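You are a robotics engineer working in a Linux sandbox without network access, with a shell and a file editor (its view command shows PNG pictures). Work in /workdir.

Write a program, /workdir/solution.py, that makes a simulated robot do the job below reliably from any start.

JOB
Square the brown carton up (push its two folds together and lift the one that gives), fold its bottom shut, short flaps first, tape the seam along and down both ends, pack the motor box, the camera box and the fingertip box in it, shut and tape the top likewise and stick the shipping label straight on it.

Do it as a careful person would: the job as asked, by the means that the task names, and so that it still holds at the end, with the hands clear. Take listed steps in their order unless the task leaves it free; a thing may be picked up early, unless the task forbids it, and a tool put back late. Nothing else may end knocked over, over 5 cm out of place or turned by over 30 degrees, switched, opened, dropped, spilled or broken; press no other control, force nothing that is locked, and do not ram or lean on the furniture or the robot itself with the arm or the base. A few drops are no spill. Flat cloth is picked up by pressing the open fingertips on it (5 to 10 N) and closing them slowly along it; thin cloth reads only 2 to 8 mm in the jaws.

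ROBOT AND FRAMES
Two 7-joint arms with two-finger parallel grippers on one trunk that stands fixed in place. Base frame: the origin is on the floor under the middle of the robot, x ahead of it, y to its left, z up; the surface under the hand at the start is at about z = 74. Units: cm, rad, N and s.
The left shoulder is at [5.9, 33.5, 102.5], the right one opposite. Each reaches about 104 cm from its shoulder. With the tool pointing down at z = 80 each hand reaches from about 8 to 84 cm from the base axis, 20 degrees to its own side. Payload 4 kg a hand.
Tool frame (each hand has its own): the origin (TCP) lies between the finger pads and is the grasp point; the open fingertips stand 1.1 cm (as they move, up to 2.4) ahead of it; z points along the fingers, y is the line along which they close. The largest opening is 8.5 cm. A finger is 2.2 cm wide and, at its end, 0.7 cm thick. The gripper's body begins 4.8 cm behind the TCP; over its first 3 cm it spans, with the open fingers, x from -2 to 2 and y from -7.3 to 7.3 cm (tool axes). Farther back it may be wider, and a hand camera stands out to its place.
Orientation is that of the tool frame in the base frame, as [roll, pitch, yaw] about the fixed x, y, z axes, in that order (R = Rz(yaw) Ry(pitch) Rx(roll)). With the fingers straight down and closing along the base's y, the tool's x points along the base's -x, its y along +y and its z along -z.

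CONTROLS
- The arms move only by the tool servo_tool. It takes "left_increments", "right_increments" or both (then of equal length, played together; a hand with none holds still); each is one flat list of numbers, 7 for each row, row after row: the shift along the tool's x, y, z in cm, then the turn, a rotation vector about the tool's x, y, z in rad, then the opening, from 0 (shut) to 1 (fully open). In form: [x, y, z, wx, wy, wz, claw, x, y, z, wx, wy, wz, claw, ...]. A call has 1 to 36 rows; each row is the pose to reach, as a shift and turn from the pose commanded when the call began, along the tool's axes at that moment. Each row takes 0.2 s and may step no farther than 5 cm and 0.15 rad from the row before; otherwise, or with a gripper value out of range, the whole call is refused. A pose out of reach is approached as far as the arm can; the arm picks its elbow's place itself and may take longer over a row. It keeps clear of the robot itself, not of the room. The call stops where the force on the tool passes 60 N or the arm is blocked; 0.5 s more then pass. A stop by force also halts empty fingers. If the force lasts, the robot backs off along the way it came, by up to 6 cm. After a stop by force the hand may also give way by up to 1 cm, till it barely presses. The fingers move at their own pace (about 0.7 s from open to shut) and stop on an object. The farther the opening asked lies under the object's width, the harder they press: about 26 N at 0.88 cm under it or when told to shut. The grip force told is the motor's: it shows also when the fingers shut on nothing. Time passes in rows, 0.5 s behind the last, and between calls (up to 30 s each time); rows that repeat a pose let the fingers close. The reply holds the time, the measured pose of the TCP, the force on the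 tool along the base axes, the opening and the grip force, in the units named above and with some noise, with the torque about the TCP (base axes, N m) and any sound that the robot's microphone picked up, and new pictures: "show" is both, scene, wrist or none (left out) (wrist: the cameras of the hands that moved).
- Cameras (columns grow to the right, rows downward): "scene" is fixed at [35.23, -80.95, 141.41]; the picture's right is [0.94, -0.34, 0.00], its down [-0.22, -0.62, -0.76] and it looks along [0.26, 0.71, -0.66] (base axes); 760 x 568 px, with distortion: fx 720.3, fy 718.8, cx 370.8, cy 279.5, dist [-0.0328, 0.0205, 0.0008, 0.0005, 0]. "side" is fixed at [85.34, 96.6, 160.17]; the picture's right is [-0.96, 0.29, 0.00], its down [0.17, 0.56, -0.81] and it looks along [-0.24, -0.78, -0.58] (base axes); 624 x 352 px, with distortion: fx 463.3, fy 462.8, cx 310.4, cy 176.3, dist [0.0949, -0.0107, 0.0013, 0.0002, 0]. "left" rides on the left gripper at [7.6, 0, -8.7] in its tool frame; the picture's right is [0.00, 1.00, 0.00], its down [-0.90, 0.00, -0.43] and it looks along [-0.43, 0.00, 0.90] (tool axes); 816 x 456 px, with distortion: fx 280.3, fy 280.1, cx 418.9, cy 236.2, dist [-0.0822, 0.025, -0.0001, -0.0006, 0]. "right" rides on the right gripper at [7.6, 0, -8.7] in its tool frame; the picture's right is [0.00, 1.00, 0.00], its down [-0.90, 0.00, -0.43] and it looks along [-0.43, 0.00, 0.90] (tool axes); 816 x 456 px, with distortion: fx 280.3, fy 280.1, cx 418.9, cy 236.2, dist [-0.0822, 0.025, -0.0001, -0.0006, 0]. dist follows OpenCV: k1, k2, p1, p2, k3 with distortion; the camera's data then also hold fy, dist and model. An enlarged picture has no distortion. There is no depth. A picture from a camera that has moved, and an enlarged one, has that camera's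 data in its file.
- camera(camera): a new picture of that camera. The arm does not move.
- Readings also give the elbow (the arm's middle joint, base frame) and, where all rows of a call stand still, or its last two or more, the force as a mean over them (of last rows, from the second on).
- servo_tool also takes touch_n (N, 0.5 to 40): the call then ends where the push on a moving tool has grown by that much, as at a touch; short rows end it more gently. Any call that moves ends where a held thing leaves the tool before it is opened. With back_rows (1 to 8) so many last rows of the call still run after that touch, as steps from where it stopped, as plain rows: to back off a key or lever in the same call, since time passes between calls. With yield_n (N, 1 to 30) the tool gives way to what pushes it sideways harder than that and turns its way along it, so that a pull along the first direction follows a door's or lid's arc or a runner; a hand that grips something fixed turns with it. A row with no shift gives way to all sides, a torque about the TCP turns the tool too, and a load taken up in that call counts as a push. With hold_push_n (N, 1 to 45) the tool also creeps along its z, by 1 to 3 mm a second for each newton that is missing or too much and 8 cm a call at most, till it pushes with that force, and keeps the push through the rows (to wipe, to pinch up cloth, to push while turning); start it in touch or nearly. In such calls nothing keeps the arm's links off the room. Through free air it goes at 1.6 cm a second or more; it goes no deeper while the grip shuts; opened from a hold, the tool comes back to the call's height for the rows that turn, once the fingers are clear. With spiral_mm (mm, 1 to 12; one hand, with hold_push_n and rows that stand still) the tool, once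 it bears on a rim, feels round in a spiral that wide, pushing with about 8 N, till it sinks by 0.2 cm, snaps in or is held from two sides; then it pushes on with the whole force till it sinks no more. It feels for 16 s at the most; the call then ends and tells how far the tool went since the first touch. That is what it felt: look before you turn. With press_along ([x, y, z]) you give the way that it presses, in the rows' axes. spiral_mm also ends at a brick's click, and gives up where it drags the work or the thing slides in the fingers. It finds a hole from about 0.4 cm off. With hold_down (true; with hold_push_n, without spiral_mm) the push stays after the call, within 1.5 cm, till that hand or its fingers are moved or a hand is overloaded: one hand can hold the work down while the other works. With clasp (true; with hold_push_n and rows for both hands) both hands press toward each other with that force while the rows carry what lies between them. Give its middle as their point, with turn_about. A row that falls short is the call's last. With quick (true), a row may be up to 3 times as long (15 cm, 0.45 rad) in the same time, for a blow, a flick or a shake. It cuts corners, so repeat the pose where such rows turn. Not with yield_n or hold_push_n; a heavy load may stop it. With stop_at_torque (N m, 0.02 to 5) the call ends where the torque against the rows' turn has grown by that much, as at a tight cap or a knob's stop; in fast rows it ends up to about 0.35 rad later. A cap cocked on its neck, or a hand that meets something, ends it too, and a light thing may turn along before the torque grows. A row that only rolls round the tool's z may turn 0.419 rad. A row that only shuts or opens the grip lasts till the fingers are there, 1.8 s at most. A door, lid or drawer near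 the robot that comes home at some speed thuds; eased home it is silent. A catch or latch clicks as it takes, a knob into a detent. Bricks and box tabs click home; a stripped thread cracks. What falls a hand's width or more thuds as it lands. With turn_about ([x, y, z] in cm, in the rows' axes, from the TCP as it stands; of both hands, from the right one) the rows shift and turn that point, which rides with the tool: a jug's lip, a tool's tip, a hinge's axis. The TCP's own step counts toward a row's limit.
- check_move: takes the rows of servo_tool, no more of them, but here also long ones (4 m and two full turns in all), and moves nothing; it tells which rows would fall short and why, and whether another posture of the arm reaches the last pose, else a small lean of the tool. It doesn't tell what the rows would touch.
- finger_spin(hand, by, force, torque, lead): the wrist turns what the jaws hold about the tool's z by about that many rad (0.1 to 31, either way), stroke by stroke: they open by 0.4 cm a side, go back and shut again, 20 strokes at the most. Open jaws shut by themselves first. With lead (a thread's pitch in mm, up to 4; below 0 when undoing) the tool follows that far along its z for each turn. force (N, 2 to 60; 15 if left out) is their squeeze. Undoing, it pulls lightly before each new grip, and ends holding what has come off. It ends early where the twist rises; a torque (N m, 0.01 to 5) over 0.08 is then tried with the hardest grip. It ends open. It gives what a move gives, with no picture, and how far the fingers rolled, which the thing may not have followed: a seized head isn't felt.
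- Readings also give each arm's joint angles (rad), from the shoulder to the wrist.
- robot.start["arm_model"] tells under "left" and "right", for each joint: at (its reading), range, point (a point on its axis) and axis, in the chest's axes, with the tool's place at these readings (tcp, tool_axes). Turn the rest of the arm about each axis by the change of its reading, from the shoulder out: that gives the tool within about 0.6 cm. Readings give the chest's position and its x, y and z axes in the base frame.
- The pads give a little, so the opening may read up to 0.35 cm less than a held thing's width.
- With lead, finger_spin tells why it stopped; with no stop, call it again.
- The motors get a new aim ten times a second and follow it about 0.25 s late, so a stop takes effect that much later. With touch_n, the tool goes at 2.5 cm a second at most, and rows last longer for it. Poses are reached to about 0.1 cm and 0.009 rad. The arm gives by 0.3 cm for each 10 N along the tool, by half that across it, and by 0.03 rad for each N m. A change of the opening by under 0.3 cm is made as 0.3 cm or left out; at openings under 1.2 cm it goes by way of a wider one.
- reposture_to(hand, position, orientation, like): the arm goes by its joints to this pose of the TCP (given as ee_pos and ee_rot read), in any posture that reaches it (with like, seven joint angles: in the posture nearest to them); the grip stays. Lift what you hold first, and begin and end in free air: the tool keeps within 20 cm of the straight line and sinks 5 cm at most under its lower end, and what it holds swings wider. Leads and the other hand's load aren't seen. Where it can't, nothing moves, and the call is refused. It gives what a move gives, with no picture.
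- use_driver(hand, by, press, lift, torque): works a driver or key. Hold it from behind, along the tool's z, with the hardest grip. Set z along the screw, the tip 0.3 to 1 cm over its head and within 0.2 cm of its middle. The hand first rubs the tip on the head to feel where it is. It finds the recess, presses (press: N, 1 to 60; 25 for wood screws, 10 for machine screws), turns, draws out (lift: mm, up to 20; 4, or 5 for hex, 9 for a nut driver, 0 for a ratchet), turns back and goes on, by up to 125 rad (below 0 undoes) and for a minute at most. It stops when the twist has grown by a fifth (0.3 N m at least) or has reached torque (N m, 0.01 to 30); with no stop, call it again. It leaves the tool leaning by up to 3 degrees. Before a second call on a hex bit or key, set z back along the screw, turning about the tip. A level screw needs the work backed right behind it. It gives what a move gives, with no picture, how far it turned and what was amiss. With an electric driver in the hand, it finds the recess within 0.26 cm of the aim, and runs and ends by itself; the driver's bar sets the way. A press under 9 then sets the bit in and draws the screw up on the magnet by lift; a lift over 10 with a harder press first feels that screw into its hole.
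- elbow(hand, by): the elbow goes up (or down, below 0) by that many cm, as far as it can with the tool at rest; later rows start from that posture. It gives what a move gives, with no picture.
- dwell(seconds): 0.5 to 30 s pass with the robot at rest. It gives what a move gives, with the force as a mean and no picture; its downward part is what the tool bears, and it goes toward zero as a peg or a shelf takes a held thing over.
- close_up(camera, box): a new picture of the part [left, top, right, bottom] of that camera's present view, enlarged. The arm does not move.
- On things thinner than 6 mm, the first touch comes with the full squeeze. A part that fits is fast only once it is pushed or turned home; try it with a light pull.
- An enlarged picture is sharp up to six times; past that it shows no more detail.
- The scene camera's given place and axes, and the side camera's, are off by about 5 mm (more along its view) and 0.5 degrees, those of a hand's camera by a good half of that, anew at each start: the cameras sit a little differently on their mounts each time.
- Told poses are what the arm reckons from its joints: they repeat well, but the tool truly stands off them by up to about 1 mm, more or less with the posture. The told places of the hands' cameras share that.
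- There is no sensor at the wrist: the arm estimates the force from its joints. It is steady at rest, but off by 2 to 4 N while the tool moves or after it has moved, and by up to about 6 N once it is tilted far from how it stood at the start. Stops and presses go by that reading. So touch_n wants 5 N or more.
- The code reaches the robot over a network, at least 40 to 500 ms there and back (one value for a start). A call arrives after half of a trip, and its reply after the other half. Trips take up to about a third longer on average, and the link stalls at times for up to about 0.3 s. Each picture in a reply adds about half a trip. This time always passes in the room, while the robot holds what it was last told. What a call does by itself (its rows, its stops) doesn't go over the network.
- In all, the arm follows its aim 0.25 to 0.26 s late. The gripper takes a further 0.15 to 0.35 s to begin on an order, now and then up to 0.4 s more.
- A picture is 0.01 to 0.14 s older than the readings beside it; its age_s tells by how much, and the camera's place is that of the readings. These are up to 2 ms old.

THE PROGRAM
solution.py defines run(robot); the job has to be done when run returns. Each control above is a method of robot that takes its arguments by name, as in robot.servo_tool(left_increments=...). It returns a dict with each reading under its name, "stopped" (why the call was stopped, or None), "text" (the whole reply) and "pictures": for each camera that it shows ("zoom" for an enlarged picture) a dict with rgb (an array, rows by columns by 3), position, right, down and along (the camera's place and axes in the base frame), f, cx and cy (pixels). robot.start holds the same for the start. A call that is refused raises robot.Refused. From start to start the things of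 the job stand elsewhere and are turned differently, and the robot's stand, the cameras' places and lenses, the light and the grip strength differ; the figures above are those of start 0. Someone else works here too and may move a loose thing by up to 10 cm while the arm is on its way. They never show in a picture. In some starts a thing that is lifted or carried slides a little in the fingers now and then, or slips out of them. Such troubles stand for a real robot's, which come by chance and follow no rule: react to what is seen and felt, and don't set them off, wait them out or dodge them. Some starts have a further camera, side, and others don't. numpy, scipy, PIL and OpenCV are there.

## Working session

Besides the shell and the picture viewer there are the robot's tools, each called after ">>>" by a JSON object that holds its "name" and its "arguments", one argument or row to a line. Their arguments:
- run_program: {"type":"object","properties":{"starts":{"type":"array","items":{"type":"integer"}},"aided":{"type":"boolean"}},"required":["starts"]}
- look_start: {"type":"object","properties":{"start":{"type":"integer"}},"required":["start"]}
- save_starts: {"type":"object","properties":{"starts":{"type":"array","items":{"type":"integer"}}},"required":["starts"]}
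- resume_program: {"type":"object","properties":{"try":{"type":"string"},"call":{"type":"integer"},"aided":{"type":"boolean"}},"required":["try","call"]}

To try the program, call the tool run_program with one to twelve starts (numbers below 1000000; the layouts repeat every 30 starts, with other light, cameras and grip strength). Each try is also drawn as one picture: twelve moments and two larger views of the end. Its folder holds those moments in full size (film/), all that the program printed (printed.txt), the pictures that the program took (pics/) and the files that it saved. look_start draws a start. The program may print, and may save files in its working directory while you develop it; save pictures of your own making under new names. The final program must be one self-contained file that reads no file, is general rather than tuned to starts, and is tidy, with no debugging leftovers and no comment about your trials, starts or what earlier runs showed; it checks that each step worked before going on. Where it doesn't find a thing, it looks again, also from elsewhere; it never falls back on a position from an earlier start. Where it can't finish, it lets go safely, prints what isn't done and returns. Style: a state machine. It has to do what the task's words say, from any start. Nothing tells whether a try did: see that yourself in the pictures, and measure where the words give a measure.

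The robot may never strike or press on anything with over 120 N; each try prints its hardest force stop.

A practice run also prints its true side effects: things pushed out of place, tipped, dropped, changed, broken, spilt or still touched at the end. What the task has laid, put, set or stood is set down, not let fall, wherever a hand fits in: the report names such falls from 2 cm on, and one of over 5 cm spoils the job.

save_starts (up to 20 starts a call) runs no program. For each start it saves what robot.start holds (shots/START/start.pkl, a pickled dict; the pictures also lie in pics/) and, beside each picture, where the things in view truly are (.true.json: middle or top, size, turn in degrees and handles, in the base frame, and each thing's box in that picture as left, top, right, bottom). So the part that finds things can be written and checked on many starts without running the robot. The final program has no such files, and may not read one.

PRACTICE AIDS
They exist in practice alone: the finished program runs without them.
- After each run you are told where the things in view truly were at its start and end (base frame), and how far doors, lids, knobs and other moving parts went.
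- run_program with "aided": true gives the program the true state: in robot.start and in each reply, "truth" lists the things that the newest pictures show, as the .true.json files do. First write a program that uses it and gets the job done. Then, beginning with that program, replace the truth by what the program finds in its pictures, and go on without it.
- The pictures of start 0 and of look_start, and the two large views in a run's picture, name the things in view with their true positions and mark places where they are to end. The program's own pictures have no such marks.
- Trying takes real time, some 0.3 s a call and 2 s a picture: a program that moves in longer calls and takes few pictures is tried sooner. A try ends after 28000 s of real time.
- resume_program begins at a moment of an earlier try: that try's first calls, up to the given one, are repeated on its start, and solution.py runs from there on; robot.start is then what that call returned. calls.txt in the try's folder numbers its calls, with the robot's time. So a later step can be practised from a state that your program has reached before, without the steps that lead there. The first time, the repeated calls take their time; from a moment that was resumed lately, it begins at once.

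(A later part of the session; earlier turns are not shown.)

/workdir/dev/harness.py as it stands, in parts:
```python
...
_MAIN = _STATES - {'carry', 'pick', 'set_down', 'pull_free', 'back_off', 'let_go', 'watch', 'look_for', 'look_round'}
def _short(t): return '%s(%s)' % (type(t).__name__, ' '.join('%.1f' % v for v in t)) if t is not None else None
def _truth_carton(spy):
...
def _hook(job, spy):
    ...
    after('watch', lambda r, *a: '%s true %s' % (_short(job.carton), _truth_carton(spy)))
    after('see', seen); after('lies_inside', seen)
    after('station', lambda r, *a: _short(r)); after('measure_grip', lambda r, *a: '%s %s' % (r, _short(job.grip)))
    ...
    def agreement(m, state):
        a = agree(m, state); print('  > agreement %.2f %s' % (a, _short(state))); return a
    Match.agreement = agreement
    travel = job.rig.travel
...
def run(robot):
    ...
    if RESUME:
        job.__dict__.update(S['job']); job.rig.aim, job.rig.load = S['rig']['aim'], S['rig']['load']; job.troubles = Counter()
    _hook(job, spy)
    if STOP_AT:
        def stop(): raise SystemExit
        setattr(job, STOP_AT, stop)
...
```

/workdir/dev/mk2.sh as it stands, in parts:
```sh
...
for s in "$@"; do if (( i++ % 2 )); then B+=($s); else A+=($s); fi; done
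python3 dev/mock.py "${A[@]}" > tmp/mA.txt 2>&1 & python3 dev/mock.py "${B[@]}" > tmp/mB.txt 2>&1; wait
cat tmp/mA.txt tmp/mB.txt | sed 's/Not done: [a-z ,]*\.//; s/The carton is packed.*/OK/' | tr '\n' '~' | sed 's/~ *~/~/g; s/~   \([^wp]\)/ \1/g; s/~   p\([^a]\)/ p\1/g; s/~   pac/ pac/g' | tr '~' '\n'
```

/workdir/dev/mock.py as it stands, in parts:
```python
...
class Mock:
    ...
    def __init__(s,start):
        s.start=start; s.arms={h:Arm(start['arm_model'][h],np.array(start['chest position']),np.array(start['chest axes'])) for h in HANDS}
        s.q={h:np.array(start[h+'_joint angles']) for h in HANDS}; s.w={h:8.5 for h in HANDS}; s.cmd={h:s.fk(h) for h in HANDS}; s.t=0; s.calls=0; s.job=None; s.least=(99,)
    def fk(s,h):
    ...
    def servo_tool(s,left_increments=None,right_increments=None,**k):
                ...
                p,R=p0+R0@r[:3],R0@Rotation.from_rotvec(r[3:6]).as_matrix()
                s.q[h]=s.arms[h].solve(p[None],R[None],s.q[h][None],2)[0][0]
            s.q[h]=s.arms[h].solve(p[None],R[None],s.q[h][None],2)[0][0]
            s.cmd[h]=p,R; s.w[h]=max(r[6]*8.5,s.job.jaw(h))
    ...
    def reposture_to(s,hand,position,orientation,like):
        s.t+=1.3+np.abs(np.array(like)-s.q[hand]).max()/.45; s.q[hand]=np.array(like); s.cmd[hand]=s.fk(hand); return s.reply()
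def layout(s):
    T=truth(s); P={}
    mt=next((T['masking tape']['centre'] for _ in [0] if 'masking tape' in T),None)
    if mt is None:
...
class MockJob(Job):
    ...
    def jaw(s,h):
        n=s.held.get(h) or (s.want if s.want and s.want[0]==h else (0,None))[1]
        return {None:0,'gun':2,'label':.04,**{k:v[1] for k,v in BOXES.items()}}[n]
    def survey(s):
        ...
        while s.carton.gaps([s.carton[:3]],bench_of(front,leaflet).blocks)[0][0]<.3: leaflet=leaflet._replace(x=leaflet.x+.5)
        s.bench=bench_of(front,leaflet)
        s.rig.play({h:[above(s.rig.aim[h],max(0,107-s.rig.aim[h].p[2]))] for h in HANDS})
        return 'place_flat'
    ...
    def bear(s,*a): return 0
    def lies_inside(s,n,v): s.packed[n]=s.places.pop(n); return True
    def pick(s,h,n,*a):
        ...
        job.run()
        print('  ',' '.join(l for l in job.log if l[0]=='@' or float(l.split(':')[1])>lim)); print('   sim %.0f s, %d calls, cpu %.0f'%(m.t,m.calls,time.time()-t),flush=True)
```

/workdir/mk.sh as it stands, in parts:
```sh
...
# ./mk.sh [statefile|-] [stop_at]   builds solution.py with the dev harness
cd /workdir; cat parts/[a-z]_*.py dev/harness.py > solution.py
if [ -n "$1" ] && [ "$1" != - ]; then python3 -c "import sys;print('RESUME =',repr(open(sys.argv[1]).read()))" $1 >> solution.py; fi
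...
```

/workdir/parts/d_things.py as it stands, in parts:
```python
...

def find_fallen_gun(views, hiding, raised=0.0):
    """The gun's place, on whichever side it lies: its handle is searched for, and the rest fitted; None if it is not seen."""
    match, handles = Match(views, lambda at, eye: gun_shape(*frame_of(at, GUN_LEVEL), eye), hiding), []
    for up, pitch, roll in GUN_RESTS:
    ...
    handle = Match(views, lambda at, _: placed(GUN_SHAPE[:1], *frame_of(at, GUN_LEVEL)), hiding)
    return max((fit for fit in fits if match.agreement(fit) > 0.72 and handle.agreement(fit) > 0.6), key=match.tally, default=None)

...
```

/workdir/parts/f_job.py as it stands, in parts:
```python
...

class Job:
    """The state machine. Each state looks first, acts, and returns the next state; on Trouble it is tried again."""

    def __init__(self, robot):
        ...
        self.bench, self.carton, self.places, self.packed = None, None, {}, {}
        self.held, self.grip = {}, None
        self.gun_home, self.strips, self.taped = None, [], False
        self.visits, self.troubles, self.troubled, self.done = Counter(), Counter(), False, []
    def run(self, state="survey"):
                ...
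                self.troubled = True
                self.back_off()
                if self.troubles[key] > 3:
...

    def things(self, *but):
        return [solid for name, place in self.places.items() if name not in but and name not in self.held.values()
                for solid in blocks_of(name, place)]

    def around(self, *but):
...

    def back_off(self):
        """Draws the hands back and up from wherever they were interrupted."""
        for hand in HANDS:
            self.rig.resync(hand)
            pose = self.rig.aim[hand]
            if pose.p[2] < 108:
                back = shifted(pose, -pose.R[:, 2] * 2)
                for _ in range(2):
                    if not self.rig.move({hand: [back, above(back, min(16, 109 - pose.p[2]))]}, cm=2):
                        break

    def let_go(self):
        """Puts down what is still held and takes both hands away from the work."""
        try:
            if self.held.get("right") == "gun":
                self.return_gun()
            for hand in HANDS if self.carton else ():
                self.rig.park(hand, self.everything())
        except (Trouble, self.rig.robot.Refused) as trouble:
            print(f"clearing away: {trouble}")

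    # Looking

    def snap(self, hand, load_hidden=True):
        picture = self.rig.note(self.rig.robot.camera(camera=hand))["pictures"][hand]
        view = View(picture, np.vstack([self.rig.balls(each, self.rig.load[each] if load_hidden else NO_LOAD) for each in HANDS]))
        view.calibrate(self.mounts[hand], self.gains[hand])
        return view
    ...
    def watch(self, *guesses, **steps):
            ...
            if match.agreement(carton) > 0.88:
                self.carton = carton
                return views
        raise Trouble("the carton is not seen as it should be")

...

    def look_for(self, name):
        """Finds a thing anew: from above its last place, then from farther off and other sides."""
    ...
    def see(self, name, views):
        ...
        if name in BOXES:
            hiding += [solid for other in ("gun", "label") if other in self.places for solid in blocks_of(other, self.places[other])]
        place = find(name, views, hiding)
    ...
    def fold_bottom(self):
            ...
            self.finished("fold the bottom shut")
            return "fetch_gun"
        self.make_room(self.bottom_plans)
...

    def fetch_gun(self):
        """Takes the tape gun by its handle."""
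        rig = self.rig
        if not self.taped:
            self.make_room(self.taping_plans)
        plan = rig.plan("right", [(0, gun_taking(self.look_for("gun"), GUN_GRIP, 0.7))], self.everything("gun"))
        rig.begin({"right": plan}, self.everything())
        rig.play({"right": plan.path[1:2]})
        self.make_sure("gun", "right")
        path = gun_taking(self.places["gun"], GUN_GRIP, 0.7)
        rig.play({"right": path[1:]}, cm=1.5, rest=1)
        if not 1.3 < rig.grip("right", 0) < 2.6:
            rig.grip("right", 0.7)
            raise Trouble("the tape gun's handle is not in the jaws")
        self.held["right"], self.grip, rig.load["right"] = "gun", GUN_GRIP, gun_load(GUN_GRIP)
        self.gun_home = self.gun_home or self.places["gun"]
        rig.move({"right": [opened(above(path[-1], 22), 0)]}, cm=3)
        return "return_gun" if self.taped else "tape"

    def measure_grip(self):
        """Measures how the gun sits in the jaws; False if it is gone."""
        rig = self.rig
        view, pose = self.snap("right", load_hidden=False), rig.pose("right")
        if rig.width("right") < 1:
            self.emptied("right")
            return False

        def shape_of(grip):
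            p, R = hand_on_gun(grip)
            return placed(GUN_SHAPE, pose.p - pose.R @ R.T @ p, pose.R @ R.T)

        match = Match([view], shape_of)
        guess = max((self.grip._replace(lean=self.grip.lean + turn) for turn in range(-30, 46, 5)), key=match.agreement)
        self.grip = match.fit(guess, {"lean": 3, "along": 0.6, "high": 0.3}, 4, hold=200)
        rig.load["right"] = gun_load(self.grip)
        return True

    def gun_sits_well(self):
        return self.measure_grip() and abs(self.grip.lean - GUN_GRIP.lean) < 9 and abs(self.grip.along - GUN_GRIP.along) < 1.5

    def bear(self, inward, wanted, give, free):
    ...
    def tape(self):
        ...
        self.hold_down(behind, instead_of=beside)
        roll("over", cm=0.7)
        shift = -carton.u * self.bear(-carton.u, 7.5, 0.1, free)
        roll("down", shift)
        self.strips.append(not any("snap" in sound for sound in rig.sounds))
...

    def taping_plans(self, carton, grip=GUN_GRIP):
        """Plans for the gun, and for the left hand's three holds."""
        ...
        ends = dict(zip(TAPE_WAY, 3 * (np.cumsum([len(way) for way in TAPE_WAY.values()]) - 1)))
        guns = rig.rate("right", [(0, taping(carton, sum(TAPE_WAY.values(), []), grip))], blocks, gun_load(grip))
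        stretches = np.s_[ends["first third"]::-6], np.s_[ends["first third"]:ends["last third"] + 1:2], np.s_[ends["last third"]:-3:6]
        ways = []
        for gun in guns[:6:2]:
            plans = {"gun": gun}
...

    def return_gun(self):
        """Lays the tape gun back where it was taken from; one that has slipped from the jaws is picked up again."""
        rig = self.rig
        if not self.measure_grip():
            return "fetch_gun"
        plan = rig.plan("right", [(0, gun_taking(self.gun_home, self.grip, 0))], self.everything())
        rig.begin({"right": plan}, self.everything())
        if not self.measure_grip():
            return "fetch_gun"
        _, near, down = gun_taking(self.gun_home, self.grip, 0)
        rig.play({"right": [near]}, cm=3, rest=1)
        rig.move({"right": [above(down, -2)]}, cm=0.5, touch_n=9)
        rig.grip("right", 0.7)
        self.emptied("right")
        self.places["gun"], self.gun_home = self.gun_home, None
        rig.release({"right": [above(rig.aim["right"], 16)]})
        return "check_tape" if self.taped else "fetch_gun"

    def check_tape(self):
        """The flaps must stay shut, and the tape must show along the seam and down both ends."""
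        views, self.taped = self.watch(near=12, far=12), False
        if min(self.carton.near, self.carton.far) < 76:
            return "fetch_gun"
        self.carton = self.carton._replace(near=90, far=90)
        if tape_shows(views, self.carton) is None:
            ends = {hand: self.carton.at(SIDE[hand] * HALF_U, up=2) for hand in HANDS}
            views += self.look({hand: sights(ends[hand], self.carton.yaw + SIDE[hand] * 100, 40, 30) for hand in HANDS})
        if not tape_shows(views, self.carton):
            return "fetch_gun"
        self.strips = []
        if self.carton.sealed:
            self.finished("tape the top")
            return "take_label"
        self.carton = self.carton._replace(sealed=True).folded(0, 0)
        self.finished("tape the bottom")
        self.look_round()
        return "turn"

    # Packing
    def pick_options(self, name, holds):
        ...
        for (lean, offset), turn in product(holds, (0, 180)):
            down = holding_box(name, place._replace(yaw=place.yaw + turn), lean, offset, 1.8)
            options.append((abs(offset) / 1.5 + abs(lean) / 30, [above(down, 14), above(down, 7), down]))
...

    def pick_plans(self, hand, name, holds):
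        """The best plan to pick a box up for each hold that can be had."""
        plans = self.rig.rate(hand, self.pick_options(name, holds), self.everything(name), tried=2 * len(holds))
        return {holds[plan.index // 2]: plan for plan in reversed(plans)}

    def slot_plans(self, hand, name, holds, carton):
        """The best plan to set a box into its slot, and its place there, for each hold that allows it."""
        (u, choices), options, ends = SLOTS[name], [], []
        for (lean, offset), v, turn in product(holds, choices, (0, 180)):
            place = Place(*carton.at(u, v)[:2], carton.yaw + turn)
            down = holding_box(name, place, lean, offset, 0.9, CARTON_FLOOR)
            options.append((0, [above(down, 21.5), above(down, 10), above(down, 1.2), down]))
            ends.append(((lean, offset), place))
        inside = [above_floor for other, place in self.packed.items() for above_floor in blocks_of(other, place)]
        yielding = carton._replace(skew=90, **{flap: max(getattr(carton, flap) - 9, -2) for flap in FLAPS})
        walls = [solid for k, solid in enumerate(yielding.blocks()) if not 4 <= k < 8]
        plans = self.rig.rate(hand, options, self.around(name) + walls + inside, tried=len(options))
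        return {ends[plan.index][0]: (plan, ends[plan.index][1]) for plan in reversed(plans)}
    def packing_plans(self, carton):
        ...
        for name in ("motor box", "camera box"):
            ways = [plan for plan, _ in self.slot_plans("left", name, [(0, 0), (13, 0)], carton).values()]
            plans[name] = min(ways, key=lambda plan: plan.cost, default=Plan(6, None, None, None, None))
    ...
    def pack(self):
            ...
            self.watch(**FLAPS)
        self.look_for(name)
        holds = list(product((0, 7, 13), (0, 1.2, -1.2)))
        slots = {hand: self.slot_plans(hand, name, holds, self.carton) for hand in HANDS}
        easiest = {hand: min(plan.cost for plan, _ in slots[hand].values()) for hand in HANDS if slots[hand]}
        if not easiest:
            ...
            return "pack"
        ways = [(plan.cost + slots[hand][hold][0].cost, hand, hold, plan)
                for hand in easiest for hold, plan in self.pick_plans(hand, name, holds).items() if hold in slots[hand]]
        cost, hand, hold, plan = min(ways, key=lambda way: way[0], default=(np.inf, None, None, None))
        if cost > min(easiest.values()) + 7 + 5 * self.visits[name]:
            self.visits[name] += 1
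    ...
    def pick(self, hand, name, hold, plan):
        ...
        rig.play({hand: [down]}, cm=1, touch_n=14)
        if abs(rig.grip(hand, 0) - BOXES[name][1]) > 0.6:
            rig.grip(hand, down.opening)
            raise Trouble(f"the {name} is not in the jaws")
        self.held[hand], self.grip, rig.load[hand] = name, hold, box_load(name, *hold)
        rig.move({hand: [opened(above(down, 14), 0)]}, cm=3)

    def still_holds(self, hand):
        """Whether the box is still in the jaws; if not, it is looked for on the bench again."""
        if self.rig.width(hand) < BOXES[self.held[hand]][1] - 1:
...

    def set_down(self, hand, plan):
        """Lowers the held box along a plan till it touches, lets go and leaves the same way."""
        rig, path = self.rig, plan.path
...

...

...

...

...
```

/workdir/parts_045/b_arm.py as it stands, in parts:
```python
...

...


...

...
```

```bash
cd /workdir; cat > tmp/e46d.py <<'EOF'
exec(open('/workdir/tmp/ed.py').read())
sub('handle.agreement(fit) > 0.6)','handle.agreement(fit) > 0.55)')
sub('''    match, handles = Match(views, lambda at, eye: gun_shape(*frame_of(at, GUN_LEVEL), eye), hiding), []''','''    match, handles = Match(views, gun_at, hiding), []''')
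sub('''def find_fallen_gun(''','''def gun_at(place, eye):
    return gun_shape(*frame_of(place, GUN_LEVEL), eye)


def find_fallen_gun(''')
# ---- rig
sub('''SWIVELS = np.arange(-80, 81, 20)
''','''SWIVELS = np.arange(-80, 81, 20)
# The cost of a radian of joint travel, for an empty hand and for a loaded one.
EMPTY, LOADED = 0.06, 0.35
''')
sub('''        total = costs[index] + crowding(gap, 3) + arm.strain(postures).max(1) + 0.06 * np.abs(postures[:, 0] - self.posture(hand)).sum(1)
''','''        travel = np.abs(postures[:, 0] - self.posture(hand)).sum(1) * (LOADED if len(self.load[hand]) else EMPTY)
        total = costs[index] + crowding(gap, 3) + arm.strain(postures).max(1) + travel
''')
redef('route','''    def route(self, hand, goal, blocks):
        """Postures that lead by straight joint motions to a goal posture, well clear of everything; or None.

        A load is taken the short and low way.
        """
        arm, start, load = self.arms[hand], self.posture(hand), self.load[hand]
        other, shares = self.balls(OTHER[hand], self.load[OTHER[hand]]), np.linspace(0, 1, 12)[:, None]

        def gaps(balls):
            return np.minimum(self.room(hand, balls, blocks), gap_to_balls(balls[..., FINGERS::2, :], other[FINGERS::2]) - 1.5)

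        def best_of(vias):
            count = len(vias)
            stops = np.concatenate([np.tile(start, (count, 1, 1)), np.clip(vias, arm.low + 0.1, arm.high - 0.1), np.tile(goal, (count, 1, 1))], 1)
            legs = np.diff(stops, axis=1)
            balls = arm.balls((stops[:, :3, None] + legs[:, :, None] * shares).reshape(count, -1, 7), self.pose(hand).opening, load)
            gap = gaps(balls)
            cost = np.abs(legs).max(2).sum(1) + 2 * np.maximum(4 - gap, 0).mean(1) + 1000 * (gap.min(1) < least)
            if len(load):
                track = balls[:, :, len(HAND_BALLS):len(HAND_BALLS) + len(load), :3].mean(2)
                cost += np.linalg.norm(np.diff(track, axis=1), axis=2).sum(1) / 12 + track[..., 2].max(1) / 8
            return stops[cost.argmin()] if cost.min() < 1000 else None

        least = min(2.0, gaps(arm.balls(np.array([start, goal]), self.pose(hand).opening, load)).min() - 0.3)
        thirds = np.linspace(start, goal, 4)
        if not len(load) and best_of(thirds[None, 1:3]) is not None:
            return [start, goal]
        tcp, tool, _, _ = arm.forward(thirds)
        arches = [arm.solve(p + Z * height, tool[rows], thirds[rows], 8)[0] for height in (0, 6, 12, 20)
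                  for p, rows in ((tcp[[0, 3]], [0, 3]), (np.linspace(tcp[0], tcp[3], 4)[1:3], [1, 2]))]
        for spread, count in ((0.1, 40), (0.3, 100), (0.6, 200), (0.4, 300), (0.8, 300), (1.1, 300)):
            vias = start + (goal - start) * np.sort(self.random.uniform(-0.1, 1.1, (count, 2, 1)), 1)
            vias += self.random.normal(size=(count, 1, 7)) * spread + self.random.normal(size=(count, 2, 7)) * spread / 3
            best = best_of(np.vstack([vias, arches]))
            if best is not None:
                for nudge in (0.25, 0.15, 0.1, 0.05) if len(load) else ():
                    best = best_of(np.vstack([best[None, 1:3], best[1:3] + self.random.normal(size=(80, 2, 7)) * nudge]))
                return list(best)
        return None
''')
sub('''def cost_of(*planners):''','''def onward(plan, laters):
    """The cost of a plan that takes a load up, together with the best of some plans that the load may be carried to."""
    return plan.cost + min((later.cost + LOADED * np.abs(later.postures[0] - plan.postures[-1]).sum() for later in laters), default=np.inf)


def cost_of(*planners):''')
# ---- paths
sub('''Grip = namedtuple("Grip", "along high lean")''','''Grip = namedtuple("Grip", "along high lean side camera", defaults=(0, -1))''')
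sub('''TAPE_WAY = {"near": [(-18, 5, 80), (-14, -7.5, 86)]''','''TAPE_WAY = {"near": [(-18, -3, 84), (-14, -7.5, 86)]''')
sub('''            "over": [(11.6, 0.8, 42), (12.6, 0.7, 42), (12.7, -0.2, 42), (11.6, -1, 42)], "down": [(11.6, -3.3, 42)],''',
    '''            "past": [(11.6, 0.8, 42), (12.6, 0.7, 42)], "over": [(12.7, -0.6, 42)], "in": [(11.6, -1.2, 42)], "down": [(11.6, -3.3, 42)],''')
sub('''# Where each box goes: along u, and the choices along v.
SLOTS = {"motor box": (3.3, (4.0,)), "camera box": (3.3, (-4.3,)), "fingertip box": (-3.3, (-2.0, 0.0, 2.0))}
''','''# For each side that the gun may be held from: the rolls at which it is let go, so that it tips towards its proper side.
TIPPING = {0: (0,), 90: (40, 50), -90: (-30, -42), -180: (-90, -102)}
# Where each box may go: along u and along v.
SLOTS = {"motor box": [(3.3, 4.0)], "camera box": [(3.3, -4.3)], "fingertip box": [(-3.3, -2.0), (-3.3, 0.0), (-3.3, 2.0)]}
''')
redef('hand_on_gun','''def hand_on_gun(grip):
    """The right hand's place and orientation in the gun's own axes; a grip's side is the gun's roll when the hand is above it."""
    R = rot(X, -grip.side)
    return HANDLE * Y + X * grip.along + R[:, 2] * grip.high, R @ leaning(-X, grip.lean, grip.camera)
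''')
redef('gun_taking','''def gun_taking(place, grip):
    down = holding_gun(*frame_of(place, GUN_LEVEL), grip, 0.7)
    return [above(down, 12), above(down, 5), down]


def makeshift_grips(place):
    """Grips, with their costs, on a gun that lies on another side or so that the proper grip is out of reach."""
    (origin, R), grips = frame_of(place, GUN_LEVEL), []
    for lean, camera, back in product((45, 25, 0, -20), (-1, 1), (0, 2.5)):
        along = -6.2 - abs(lean) / 40 - back
        height = origin[2] + R[2] @ (HANDLE * Y + X * along) - TABLE
        grips.append((5 + (45 - lean) / 40 + camera / 2 + back / 2, Grip(along, max(0.3, 2.9 - height), lean, wrap(90 * round(place.roll / 90)), camera)))
    return grips


def gun_returns(home, grip):
    """Options to lay the gun down and leave it."""
    options, points = [], np.vstack([np.vstack(solids) for _, solids in GUN_BACK])
    for roll, turn in product(TIPPING[grip.side], (0, 20, -20, 45, -45, 75, -75) if grip.side else (0, 15, -15)):
        origin, R = frame_of(home._replace(yaw=home.yaw + turn, roll=roll), TABLE)
        down = holding_gun(origin - Z * (points @ R[2]).min(), R, grip)
        out = opened(shifted(down, -down.R[:, 2] * 5), 0.55) if grip.side else opened(above(down, 3), 0.7)
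        options.append((abs(turn) / (25 if grip.side else 4), [above(down, 11), above(down, 5), down, out, above(out, 13)]))
    return options
''')
redef('holding_box','''def holding_box(name, place, lean, offset, margin):
    """A hand round a box, its camera along the box's x and leaning that way, `margin` wider open than the box."""
    _, width, height = BOXES[name]
    origin, R = frame_of(place, TABLE + height - 0.3)
    return Pose(origin + R[:, 0] * offset, leaning(R[:, 0], lean), (width + margin) / STROKE)


def slots_for(name, carton, packed):
    """The places for a box in the carton: its own slots or, where a fallen box lies in them, those with most room."""
    length, width, _ = BOXES[name]
    inside = [solid for other, place in packed.items() for solid in blocks_of(other, place)]
    cover = np.array(list(product(np.linspace(-0.5, 0.5, 7) * length, np.linspace(-0.5, 0.5, 7) * (width + 2), (0,)))) @ yawed(carton.yaw).T
    slots = [(owner, on_bench(carton.at(u, np.clip(v, length / 2 - 8, 8 - length / 2)), 2)) for owner in SLOTS for u, v in SLOTS[owner]]
    costs = [0.15 * (owner != name) + (gap_to_blocks(np.pad(middle + cover, ((0, 0), (0, 1)))[:, None], inside) < 0).mean() for owner, middle in slots]
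    return [Place(*middle[:2], carton.yaw, CARTON_FLOOR) for (_, middle), cost in zip(slots, costs) if cost < min(costs) + 0.03]
''')
# ---- job
sub('''        self.held, self.grip = {}, None
''','''        self.held, self.grip, self.fallen = {}, None, set()
''')
sub('''class Job:
''','''Held = namedtuple("Held", "name width way_back")


class Job:
''')
redef('emptied','''    def took(self, hand, name, grip, load, way_back):
        self.held[hand], self.grip, self.rig.load[hand] = Held(name, self.rig.width(hand), way_back), grip, load
        self.fallen.discard(name)

    def emptied(self, hand):
        self.held.pop(hand, None)
        self.rig.load[hand] = NO_LOAD

    def still_holds(self, hand):
        """Whether a hand's load is still in its jaws; if not, it has fallen about there."""
        if hand in self.held and self.rig.width(hand) < 0.6 * self.held[hand].width:
            name, pose = self.held[hand].name, self.rig.pose(hand)
            print(f"The {name} has slipped from the jaws.")
            x, y, _ = pose.p + pose.R @ self.rig.load[hand][:, :3].mean(0)
            self.places[name] = Place(x, y, self.places[name].yaw)
            self.fallen.add(name)
            self.emptied(hand)
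        return hand in self.held
''')
redef('things','''    def things(self, *but):
        but += tuple(held.name for held in self.held.values())
        return [solid for name, place in self.places.items() if name not in but for solid in blocks_of(name, place)]
''')
redef('back_off','''    def back_off(self):
        """Draws the hands back and up from wherever they were interrupted."""
        for hand in HANDS:
            self.rig.resync(hand)
            pose = self.rig.aim[hand]
            rise = min(16, 109 - pose.p[2])
            if self.still_holds(hand) and pose.p[2] < 120:
                rise = max(rise, 6)
            back = shifted(pose, -pose.R[:, 2] * 2)
            for _ in range(2):
                if rise < 1 or not self.rig.move({hand: [back, above(back, rise)]}, cm=2):
                    break
''')
redef('let_go','''    def let_go(self):
        """Puts back what is still held and takes both hands away from the work."""
        try:
            for hand in filter(self.still_holds, HANDS):
                name, _, way_back = self.held[hand]
                if name == "gun":
                    self.return_gun()
                else:
                    plan = self.rig.plan(hand, [(0, way_back)], self.everything("feeder"))
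                    self.rig.begin({hand: plan}, self.everything(), settle=False)
                    self.set_down(hand, plan)
            for hand in HANDS if self.carton else ():
                self.rig.park(hand, self.everything())
        except (Trouble, self.rig.robot.Refused) as trouble:
            print(f"clearing away: {trouble}")
''')
redef('look_for','''    def glance(self, target, azimuth, elevation, distance):
        """A picture of a point, by the hand on its side of the carton; none if that hand cannot get there."""
        hand = "left" if target[1] > self.carton.y else "right"
        options = sights(target, SIDE[hand] * azimuth, elevation, distance)
        return self.look({hand: options}) if self.rig.rate(hand, options, self.everything()) else []

    def searching(self, name):
        """Pictures to find a thing in: from above its last place, from farther off, then from all sides of the carton."""
        last = np.array([*self.places[name][:2], KINDS[name].level])
        for sight in ((160, 74, 32), (100, 65, 44), (200, 60, 44)):
            yield from self.glance(last, *sight)
        for u, v, azimuth in ((-28, 0, 110), (28, 0, 110), (0, -14, 180), (0, 16, 60)):
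            yield from self.glance(on_bench(self.carton.at(u, v), 3), azimuth, 68, 42)

    def look_for(self, name):
        if not any(self.see(name, [view]) for view in self.searching(name)):
            raise Trouble(f"the {name} is not seen")
        return self.places[name]

    def look_for_gun(self):
        """Finds the gun; one that has fallen or does not show as usual is measured from two sides."""
        views = []
        for view in self.searching("gun"):
            views.append(view)
            if "gun" not in self.fallen and self.see("gun", [view]):
                return self.places["gun"]
            if self.see_fallen_gun(views[-2:]):
                middle = frame_of(self.places["gun"], GUN_LEVEL)[0]
                if self.see_fallen_gun(self.glance(middle, 70, 62, 30) + self.glance(middle, 165, 62, 30) + [view]):
                    return self.places["gun"]
        raise Trouble("the gun is not seen")

    def see_fallen_gun(self, views):
        things, top = self.things("gun"), self.carton.at(up=SHUT_TOP)[2] - TABLE
        place = find_fallen_gun(views, things + self.carton.blocks()) or find_fallen_gun(views, things, top)
        if place:
            self.places["gun"] = Place(*place[:3]) if lies_flat(place) else place
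        return place is not None
''')
sub('''            hiding += [solid for other in ("gun", "label") if other in self.places for solid in blocks_of(other, self.places[other])]''',
    '''            hiding += [solid for other in ("gun", "label", "tape roll") if other in self.places for solid in blocks_of(other, self.places[other])]''')
redef('fetch_gun','''    def fetch_gun(self):
        """Takes the tape gun by its handle; one that lies badly is taken as it can be, and first laid down properly."""
        if self.taped and self.troubles["fetch_gun", len(self.done)] > 2:
            print("The tape gun is not put back.")
            return "check_tape"
        if not self.taped:
            self.make_room(self.taping_plans)
        rig, place = self.rig, self.look_for_gun()
        at_home = lies_flat(place) and self.gun_home and not moved(place, self.gun_home, slack=2.5)
        if self.taped and at_home:
            return "check_tape"
        if lies_flat(place) and not at_home and "gun" not in self.fallen:
            self.gun_home = place
        grip, plan = self.gun_grip_at(place)
        rig.begin({"right": plan}, self.everything())
        rig.play({"right": plan.path[1:2]})
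        if grip == GUN_GRIP:
            self.make_sure("gun", "right")
        else:
            match = Match([self.snap("right")], gun_at)
            self.places["gun"] = match.fit(place, {"x": 0.8, "y": 0.8, "yaw": 4}, 3, hold=400)
            if moved(place, self.places["gun"], slack=2) or match.agreement(self.places["gun"]) < 0.6:
                raise Trouble("the gun has been moved")
        path = gun_taking(self.places["gun"], grip)
        rig.play({"right": path[1:]}, cm=1.5, rest=1, touch_n=20)
        if abs(rig.grip("right", 0) - (3.1 if grip.side % 180 else 2.0)) > 0.7:
            rig.grip("right", path[-1].opening)
            raise Trouble("the tape gun's handle is not in the jaws")
        self.took("right", "gun", grip, gun_load(grip), None)
        rig.move({"right": [opened(above(path[-1], 11), 0)]}, cm=3)
        return "tape" if grip == GUN_GRIP and not self.taped else "return_gun"

    def gun_grip_at(self, place):
        """The best grip on the gun and the plan to take it, with a view to what is to be done with it next."""
        rig, blocks = self.rig, self.everything("gun")
        grips = [(0, GUN_GRIP)] if lies_flat(place) else []
        if "gun" in self.fallen or not grips:
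            grips += makeshift_grips(place)
        plans = rig.rate("right", [(cost, gun_taking(place, grip)) for cost, grip in grips], blocks + blocks_of("gun", place)[:2])
        laters = {index: self.gun_plans(self.carton, grip) if grip == GUN_GRIP and not self.taped
                  else rig.rate("right", gun_returns(self.gun_home, grip), blocks, gun_load(grip))
                  for index, (_, grip) in enumerate(grips) if any(plan.index == index for plan in plans[:40])}
        plan = min((plan for plan in plans if laters.get(plan.index)), key=lambda plan: onward(plan, laters[plan.index]), default=None)
        if plan is None:
            raise Trouble("the right hand has no way to take the gun")
        return grips[plan.index][1], plan
''')
redef('moved','''def moved(first, second, period=360, slack=1.0):
    """Whether two places differ by more than looking twice would explain, times `slack`."""
    return np.hypot(first.x - second.x, first.y - second.y) > 1.2 * slack or abs(wrap(first.yaw - second.yaw, period)) > 8 * slack
''')
sub('''        self.carton = carton
        return "place_flat"
''','''        self.carton, self.gun_home = carton, self.places["gun"]
        return "place_flat"
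''')
redef('measure_grip','''    def measure_grip(self):
        """Measures how the gun sits in the jaws; False if it is gone."""
        rig = self.rig
        view, pose = self.snap("right", load_hidden=False), rig.pose("right")
        if not self.still_holds("right"):
            return False

        def shape_of(grip, eye):
            p, R = hand_on_gun(grip)
            return gun_shape(pose.p - pose.R @ R.T @ p, pose.R @ R.T, eye)

        match = Match([view], shape_of)
        guess = max((self.grip._replace(lean=self.grip.lean + turn) for turn in sorted(range(-30, 46, 5), key=abs)), key=match.agreement)
        self.grip = match.fit(guess, {"lean": 3, "along": 0.6, "high": 0.3}, 4, hold=200)
        rig.load["right"] = gun_load(self.grip)
        return True
''')
sub('''        roll("over", cm=0.7)
        shift = -carton.u * self.bear(-carton.u, 7.5, 0.1, free)
''','''        roll("past", cm=0.7)
        for beyond in (0, 0.7, 1.4, 2.1):
            roll("over", carton.u * beyond, cm=0.7)
            if (rig.force("right") - free)[2] < 6:
                break
        roll("in", carton.u * beyond, cm=0.7)
        shift = carton.u * (beyond - self.bear(-carton.u, 7.5, 0.1, free))
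''')
sub('''        guns = rig.rate("right", [(0, taping(carton, sum(TAPE_WAY.values(), []), grip))], blocks, gun_load(grip))
''','')
sub('''        for gun in guns[:6:2]:''','''        for gun in self.gun_plans(carton, grip)[:6:2]:''')
sub('''    def taping_plans(self, carton, grip=GUN_GRIP):''','''    def gun_plans(self, carton, grip):
        return self.rig.rate("right", [(0, taping(carton, sum(TAPE_WAY.values(), []), grip))], self.around("gun"), gun_load(grip))

    def taping_plans(self, carton, grip=GUN_GRIP):''')
redef('return_gun','''    def return_gun(self):
        """Lays the tape gun back where it was taken from; one that has slipped from the jaws is picked up again."""
        rig = self.rig
        if not self.measure_grip():
            return "fetch_gun"
        plan = rig.plan("right", gun_returns(self.gun_home, self.grip), self.everything(), load=rig.load["right"])
        rig.begin({"right": plan}, self.everything())
        if not self.measure_grip():
            return "fetch_gun"
        _, near, down, *away = gun_returns(self.gun_home, self.grip)[plan.index][1]
        rig.play({"right": [near]}, cm=3, rest=1)
        rig.move({"right": [above(down, -2)]}, cm=0.5, touch_n=9)
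        if not self.still_holds("right"):
            self.back_off()
            return "fetch_gun"
        rig.grip("right", away[0].opening)
        self.emptied("right")
        self.places["gun"] = self.gun_home
        if self.grip.side:
            self.fallen.add("gun")
        rig.release({"right": [shifted(pose, rig.aim["right"].p - down.p) for pose in away]}, cm=2)
        return "check_tape" if self.taped and not self.grip.side else "fetch_gun"
''')
redef('check_tape','''    def check_tape(self):
        """The flaps must stay shut, and the tape must show along the seam and down both ends; else another strip is laid."""
        views, self.taped = self.watch(near=12, far=12), False
        if min(self.carton.near, self.carton.far) < 76:
            return "fetch_gun" if len(self.strips) < 4 else None
        self.carton = self.carton._replace(near=90, far=90)
        if tape_shows(views, self.carton) is None:
            ends = {hand: self.carton.at(SIDE[hand] * HALF_U, up=2) for hand in HANDS}
            views += self.look({hand: sights(ends[hand], self.carton.yaw + SIDE[hand] * 100, 40, 30) for hand in HANDS})
        if tape_shows(views, self.carton):
            self.finished("tape the top" if self.carton.sealed else "tape the bottom")
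        elif len(self.strips) < 3:
            return "fetch_gun"
        self.strips = []
        if self.carton.sealed:
            return "take_label"
        self.carton = self.carton._replace(sealed=True).folded(0, 0)
        self.look_round()
        return "turn"
''')
redef('pick_plans','''    def pick_plans(self, hand, name, holds):
        """The plans to pick a box up, each with its hold."""
        plans = self.rig.rate(hand, self.pick_options(name, holds), self.everything(name), tried=2 * len(holds))
        return [(holds[plan.index // 2], plan) for plan in plans]
''')
redef('slot_plans','''    def slot_plans(self, hand, name, holds, carton):
        """The plans to set a box into its slot, best first, for each hold that allows it."""
        ways = list(product(holds, slots_for(name, carton, self.packed), (0, 180)))
        downs = [holding_box(name, place._replace(yaw=place.yaw + turn), *hold, 0.9) for hold, place, turn in ways]
        options = [(0, [above(down, 21.5), above(down, 10), above(down, 5), down]) for down in downs]
        yielding = carton._replace(skew=90, **{flap: max(getattr(carton, flap) - 9, -2) for flap in FLAPS})
        walls = [solid for k, solid in enumerate(yielding.blocks()) if not 4 <= k < 8]
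        plans = {}
        for plan in self.rig.rate(hand, options, self.around(name) + walls, tried=len(options)):
            plans.setdefault(ways[plan.index][0], []).append(plan)
        return plans
''')
sub('''            ways = [plan for plan, _ in self.slot_plans("left", name, [(0, 0), (13, 0)], carton).values()]''',
    '''            ways = [best for best, *_ in self.slot_plans("left", name, [(0, 0), (13, 0)], carton).values()]''')
sub('''        self.look_for(name)
        holds =''','''        if name in self.fallen and self.lies_inside(name, self.look({"left": sights(self.carton.centre, 180, 78, 42)})):
            return "pack"
        self.look_for(name)
        self.fallen.discard(name)
        holds =''')
sub('''min(plan.cost for plan, _ in slots[hand].values())''','''min(best.cost for best, *_ in slots[hand].values())''')
sub('''        ways = [(plan.cost + slots[hand][hold][0].cost, hand, hold, plan)
                for hand in easiest for hold, plan in self.pick_plans(hand, name, holds).items() if hold in slots[hand]]''',
    '''        ways = [(onward(plan, slots[hand][hold]), hand, hold, plan)
                for hand in easiest for hold, plan in self.pick_plans(hand, name, holds) if hold in slots[hand]]''')
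sub('''min(easiest.values()) + 7 + 5 * self.visits[name]''','''min(easiest.values()) + 8.5 + 5 * self.visits[name]''')
sub('''        if abs(rig.grip(hand, 0) - BOXES[name][1]) > 0.6:
            rig.grip(hand, down.opening)
            raise Trouble(f"the {name} is not in the jaws")
        self.held[hand], self.grip, rig.load[hand] = name, hold, box_load(name, *hold)
        rig.move({hand: [opened(above(down, 14), 0)]}, cm=3)
''','''        if np.abs(rig.grip(hand, 0) - np.array(BOXES[name][1:])).min() > 0.55:
            rig.grip(hand, down.opening)
            raise Trouble(f"the {name} is not in the jaws")
        self.took(hand, name, hold, box_load(name, *hold), [above(down, 14), above(down, 3), down])
        rig.move({hand: [opened(above(down, 14), 0)]}, cm=3)
''')
import re
s=open('parts/f_job.py').read()
i=s.index('''    def still_holds(self, hand):
        """Whether the box'''); j=s.index('    def set_down(')
open('parts/f_job.py','w').write(s[:i]+s[j:])
redef('set_down','''    def set_down(self, hand, plan):
        """Lowers the held thing along a plan till it touches, lets go and leaves the same way."""
        rig, path = self.rig, plan.path
        rig.play({hand: [opened(pose, 0) for pose in path[:-1]]}, cm=2.5)
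        for touch in (7, 14):
            rig.move({hand: [opened(above(path[-1], -0.4), 0)]}, cm=0.5, touch_n=touch)
            if rig.pose(hand).p[2] < path[-1].p[2] + 0.8 or not self.still_holds(hand):
                break
        rig.grip(hand, path[-1].opening)
        self.emptied(hand)
        rig.release({hand: path[-2::-1]}, cm=3)
''')
redef('stow','''    def stow(self):
        """Sets the held box into its slot and looks that it lies there."""
        hand = next(filter(self.still_holds, HANDS), None)
        if hand is None:
            return "pack"
        if self.troubled:
            self.watch(**FLAPS)
        name = self.held[hand].name
        plan, *_ = self.slot_plans(hand, name, [self.grip], self.carton).get(self.grip, [None])
        if plan is None:
            raise Trouble(f"the {name} cannot be brought to its slot")
        self.rig.begin({hand: plan}, self.everything(), settle=False)
        self.confirm(OTHER[hand], hand)
        self.set_down(hand, plan)
        self.places[name] = Place(*plan.path[-1].p[:2], self.carton.yaw)
        self.fallen.add(name)
        self.lies_inside(name, [self.snap(hand)])
        return "pack"
''')
redef('lies_inside','''    def lies_inside(self, name, views):
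        place = spot(name, views, raised=CARTON_FLOOR)
        if place and np.all(np.abs((frame_of(place, 0)[0] - self.carton.centre) @ yawed(self.carton.yaw))[:2] < [HALF_V - 1, HALF_U - 1]):
            self.packed[name] = place
            del self.places[name]
            self.finished(f"pack the {name}")
        return name in self.packed
''')
sub('''        costs = {plan.index: plan.cost for plan in reversed(lays)}
        plan = min((plan for plan in takes if plan.index in costs), key=lambda plan: plan.cost + costs[plan.index], default=None)
        if plan is None:
''','''        cost, plan = min(((onward(take, [lay for lay in lays if lay.index == take.index]), take) for take in takes),
                         key=lambda way: way[0], default=(np.inf, None))
        if cost == np.inf:
''')
sub('''        del self.places["label"]
        self.held["left"], self.grip = "label", holds[plan.index]
        tips = path[-1].p + path[-1].R[:, 2] * finger_reach(0)
        rig.load["left"] = np.array([[*((tips + yawed(known.yaw) @ [5, aside, -4] - path[-1].p) @ path[-1].R), 4] for aside in (-2.5, 2.5)])
''','''        hanging = [[*(Z * finger_reach(0) + yawed(known.yaw) @ [5, aside, -4] @ path[-1].R), 4] for aside in (-2.5, 2.5)]
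        self.took("left", "label", holds[plan.index], np.array(hanging), [opened(pose, 0.3) for pose in path[:1:-1]])
''')
sub('''        if self.troubled:
            self.watch()
        rig, (middle, way) = self.rig, self.label_place()
        lay =''','''        if not self.still_holds("left"):
            return None
        if self.troubled:
            self.watch()
        rig, (middle, way) = self.rig, self.label_place()
        lay =''')
sub('''        self.emptied("left")
        rig.release({"left": lay.path[5:6]}, cm=0.5)''','''        self.emptied("left")
        del self.places["label"]
        rig.release({"left": lay.path[5:6]}, cm=0.5)''')
EOF
python3 tmp/e46d.py && ./mk.sh && grep -n "held\b" parts/f_job.py | head -30; grep -h "label_on" runs/04[45]_*/log.txt | wc -l
```

```text
built
40:        self.held, self.grip, self.fallen = {}, None, set()
68:        self.held[hand], self.grip, self.rig.load[hand] = Held(name, self.rig.width(hand), way_back), grip, load
72:        self.held.pop(hand, None)
77:        if hand in self.held and self.rig.width(hand) < 0.6 * self.held[hand].width:
78:            name, pose = self.held[hand].name, self.rig.pose(hand)
84:        return hand in self.held
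89:        but += tuple(held.name for held in self.held.values())
113:        """Puts back what is still held and takes both hands away from the work."""
116:                name, _, way_back = self.held[hand]
150:                               for hand in HANDS if hand not in self.held})
804:        """Lowers the held thing along a plan till it touches, lets go and leaves the same way."""
816:        """Sets the held box into its slot and looks that it lies there."""
822:        name = self.held[hand].name
14
```

```bash
cd /workdir; python3 - <<'EOF'
s=open('dev/mock.py').read()
s=s.replace("n=s.held.get(h) or (s.want","n=(s.held[h].name if h in s.held else None) or (s.want")
s=s.replace("s.bench=bench_of(front,leaflet)\n","s.bench=bench_of(front,leaflet); s.gun_home=g; s.places['pen pot']=Place(g.x+1.4,g.y-17,0)\n")
s=s.replace("s.packed[n]=s.places.pop(n); return True","s.packed[n]=s.places.pop(n); s.finished('pack the '+n); return True")
s=s.replace("""            s.q[h]=s.arms[h].solve(p[None],R[None],s.q[h][None],2)[0][0]
            s.cmd""","""            s.q[h]=s.arms[h].solve(p[None],R[None],s.q[h][None],2)[0][0]
            s.cmd""")
s=s.replace("s.t+=1.3+np.abs(np.array(like)-s.q[hand]).max()/.45;","""s.t+=1.3+np.abs(np.array(like)-s.q[hand]).max()/.45
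        if hand in s.job.held:
            P,R,_,_=s.arms[hand].forward(np.linspace(s.q[hand],like,9)); c=P+R@s.job.rig.load[hand][:,:3].mean(0); s.tracks.setdefault((s.job.held[hand].name,len(s.job.done),s.job.taped),[]).append(c)
        pass;""")
s=s.replace("s.least=(99,)","s.least=(99,); s.tracks={}")
s=s.replace("print('   sim %.0f s","""os.environ.get('TRACK') and print('   tr',' '.join('%s:z%.0f,x%.0f,y%.0f,L%.0f'%(k[0][:3],c[:,2].max(),c[:,0].min()-job.bench.front,c[:,1].min()-job.gun_home.y,np.linalg.norm(np.diff(c,axis=0),axis=1).sum()) for k,v in m.tracks.items() for c in [np.vstack(v)])); print('   sim %.0f s""")
open('dev/mock.py','w').write(s)
s=open('dev/harness.py').read()
s=s.replace("job.troubles = Counter()\n    _hook","""job.troubles = Counter()
        job.held = {h: Held(n, 2.2, None) if isinstance(n, str) else n for h, n in job.held.items()}; job.gun_home = job.gun_home or job.places['gun']
        job.places.setdefault('pen pot', Place(job.gun_home.x + 1.4, job.gun_home.y - 17, 0))
    _hook""")
s=s.replace("after('see', seen);","after('see', seen); after('see_fallen_gun', lambda r, *a: seen(r, 'gun')); after('gun_grip_at', lambda r, *a: r and _short(r[0]));")
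s=s.replace("a = agree(m, state); print(","a = agree(m, state)\n        if sys._getframe(1).f_code.co_name not in ('measure_grip', 'find_fallen_gun', '<genexpr>'): print(").replace("_short(state))); return a","_short(state)))\n        return a")
s=s.replace("def _short(t): return '%s(%s)' % (type(t).__name__, ' '.join('%.1f' % v for v in t))","def _short(t): return '%s(%s)' % (type(t).__name__, ' '.join('%.1f' % v for v in (t[:3] if isinstance(t, Place) and not any(t[3:]) else t)))")
open('dev/harness.py','w').write(s)
EOF
./mk.sh runs/045_start23/state_134_tape.txt check_tape; (TRACK=1 LIM=6 dev/mk2.sh 0 1 2 3 > tmp/m1.txt 2>&1 &); grep -h "w0\.0[0-9]" runs/045_*/log.txt | grep "take_label:2[0-9]\|lay_label" | grep -o "l\[[^w]*w0\.0[0-9]" | grep -o "w0\.0[0-9]" | sort | uniq -c; for d in runs/04[45]_*; do grep -h "label_on" $d/log.txt | tr '\n' ' '; grep "> watch" $d/log.txt | tail -1 | cut -c11-36; done
```

```text
built
     20 w0.03
     40 w0.04
      7 w0.05
  > label_on Place(54.2 -17.4 103.8) Carton(50.7 -18.4 13.8 -90
Carton(55.0 -26.2 11.6 -90
  > label_on Place(51.7 -19.4 103.9) Carton(48.4 -20.4 13.9 -90
  > label_on Place(51.9 -23.3 106.2) Carton(48.3 -24.4 15.6 -90
  > label_on Place(54.0 -27.3 104.8) Carton(50.5 -28.1 14.2 -90
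Carton(54.6 -19.5 -0.6 0.0
  > label_on Place(47.6 -17.6 106.9) Carton(44.2 -18.6 16.9 -90
  > label_on Place(51.9 -27.3 107.0) Carton(48.3 -28.2 17.0 -90
  > label_on Place(52.4 -19.0 106.0) Carton(48.7 -20.1 16.0 -90
  > label_on Place(52.1 -11.3 105.3) Carton(48.8 -12.3 15.3 -90
  > label_on Place(52.2 -17.3 105.7) Carton(48.6 -18.3 16.0 -90
Carton(50.0 -26.0 12.8 90.
Carton(49.0 -26.2 12.8 -90
  > label_on Place(49.7 -19.6 105.8) Carton(46.1 -20.2 17.0 -90
  > label_on Place(52.1 -11.4 105.6) Carton(48.6 -12.4 16.2 -90
  > label_on Place(50.5 -27.1 104.2) Carton(46.8 -28.2 14.8 -90
  > label_on Place(55.8 -20.9 108.2) Carton(52.4 -22.2 17.5 -90
  > label_on Place(55.8 -10.8 107.4) Carton(52.2 -12.0 17.4 -90
```

>>> {"name": "resume_program", "arguments": {
  "try": "045_start23",
  "call": 134,
  "aided": true
}}

```text
start 23: the program ran to its end; ended at 565 s after 103 calls; force stops 0; side effects: none; picture: runs/046_start23/film.png
truly, at the start (base frame, cm): brown carton middle [63.1, -25.3, 74.2], turned -124.0 degrees; motor box middle [48.2, -2.7, 76.0], turned -65.0 degrees; brown carton inside top [59.4, -22.9, 83.4], turned -124.0 degrees; camera box middle [46.5, 7.4, 75.7], turned -158.0 degrees; fingertip box middle [58.0, -3.4, 75.5], turned -127.0 degrees; shipping label middle [69.1, 2.2, 81.5], turned -81.0 degrees; brown carton back wall middle [53.0, -40.4, 75.2], turned to 178.0 degrees (shut 90.0, open 0.0); brown carton back bottom flap middle [44.9, -35.0, 75.2], turned to 0.0 degrees (shut 90.0, open 0.0); brown carton right bottom flap middle [44.2, -36.8, 74.5], turned to -0.0 degrees (shut 90.0, open 0.0); brown carton left wall middle [64.2, -23.7, 74.9], turned to 2.0 degrees (shut 90.0, open 0.0); brown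 carton front bottom flap middle [55.1, -19.9, 74.2], turned to 0.0 degrees (shut 90.0, open 0.0); brown carton left bottom flap middle [56.5, -18.6, 74.9], turned to 0.0 degrees (shut 90.0, open 0.0); brown carton back top flap middle [61.0, -45.8, 75.2], turned to 0.0 degrees (shut 90.0, open 0.0); brown carton front top flap middle [71.1, -30.7, 74.2], turned to 0.0 degrees (shut 90.0, open 0.0); brown carton left top flap middle [71.9, -28.9, 74.9], turned to 0.0 degrees (shut 90.0, open 0.0); red tape gun middle [60.9, -64.6, 76.9], turned 10.0 degrees
truly, at the end (base frame, cm): brown carton middle [41.1, -28.2, 88.2], turned -77.0 degrees; motor box middle [48.2, -2.7, 76.0], turned -65.0 degrees; brown carton inside top [50.1, -26.1, 92.7], turned -77.0 degrees; camera box middle [46.5, 7.4, 75.7], turned -158.0 degrees; fingertip box middle [58.0, -3.4, 75.5], turned -127.0 degrees; shipping label middle [69.1, 2.2, 81.5], turned -81.0 degrees; red tape gun middle [60.7, -64.8, 76.9], turned 9.0 degrees; pen pot middle [62.5, -82.0, 78.9], turned -90.0 degrees; brown carton right wall middle [52.7, -36.9, 88.2], turned to 90.2 degrees (shut 90.0, open 0.0); brown carton right top flap middle [52.7, -37.0, 79.0], turned to 0.0 degrees (shut 90.0, open 0.0); brown carton right bottom flap middle [51.6, -32.5, 92.6], turned to 93.8 degrees (shut 90.0, open 0.0); duct tape middle [91.5, -75.0, 76.4], turned -90.0 degrees; brown carton front bottom flap middle [45.6, -27.2, 93.3], turned to 90.5 degrees (shut 90.0, open 0.0); brown carton back bottom flap middle [54.7, -25.0, 93.3], turned to 90.3 degrees (shut 90.0, open 0.0); brown carton back wall middle [59.2, -23.9, 88.2], turned to 89.8 degrees (shut 90.0, open 0.0); brown carton front top flap middle [41.1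, -28.2, 78.6], turned to 0.3 degrees (shut 90.0, open 0.0)
truly, parts that move: brown carton back wall turns from 90 (shut) to 0 (open) degrees: 178 at the start, 45 to 178 on the way, 89.8 at the end; brown carton back bottom flap turns from 90 (shut) to 0 (open) degrees: 0 at the start, 0 to 90.4 on the way, 90.3 at the end; brown carton right bottom flap turns from 90 (shut) to 0 (open) degrees: -0 at the start, -0 to 160.5 on the way, 93.8 at the end; brown carton left wall turns from 90 (shut) to 0 (open) degrees: 2 at the start, 2 to 135 on the way, 90.2 at the end; brown carton front bottom flap turns from 90 (shut) to 0 (open) degrees: 0 at the start, 0 to 90.5 on the way, 90.5 at the end; brown carton left bottom flap turns from 90 (shut) to 0 (open) degrees: 0 at the start, 0 to 160.9 on the way, 93.6 at the end; brown carton back top flap turns from 90 (shut) to 0 (open) degrees: 0 at the start, -0.3 to 1.6 on the way, 1.5 at the end; brown carton front top flap turns from 90 (shut) to 0 (open) degrees: 0 at the start, 0 to 1.5 on the way, 0.3 at the end
The gun has slipped from the jaws.
stopped for dev
```

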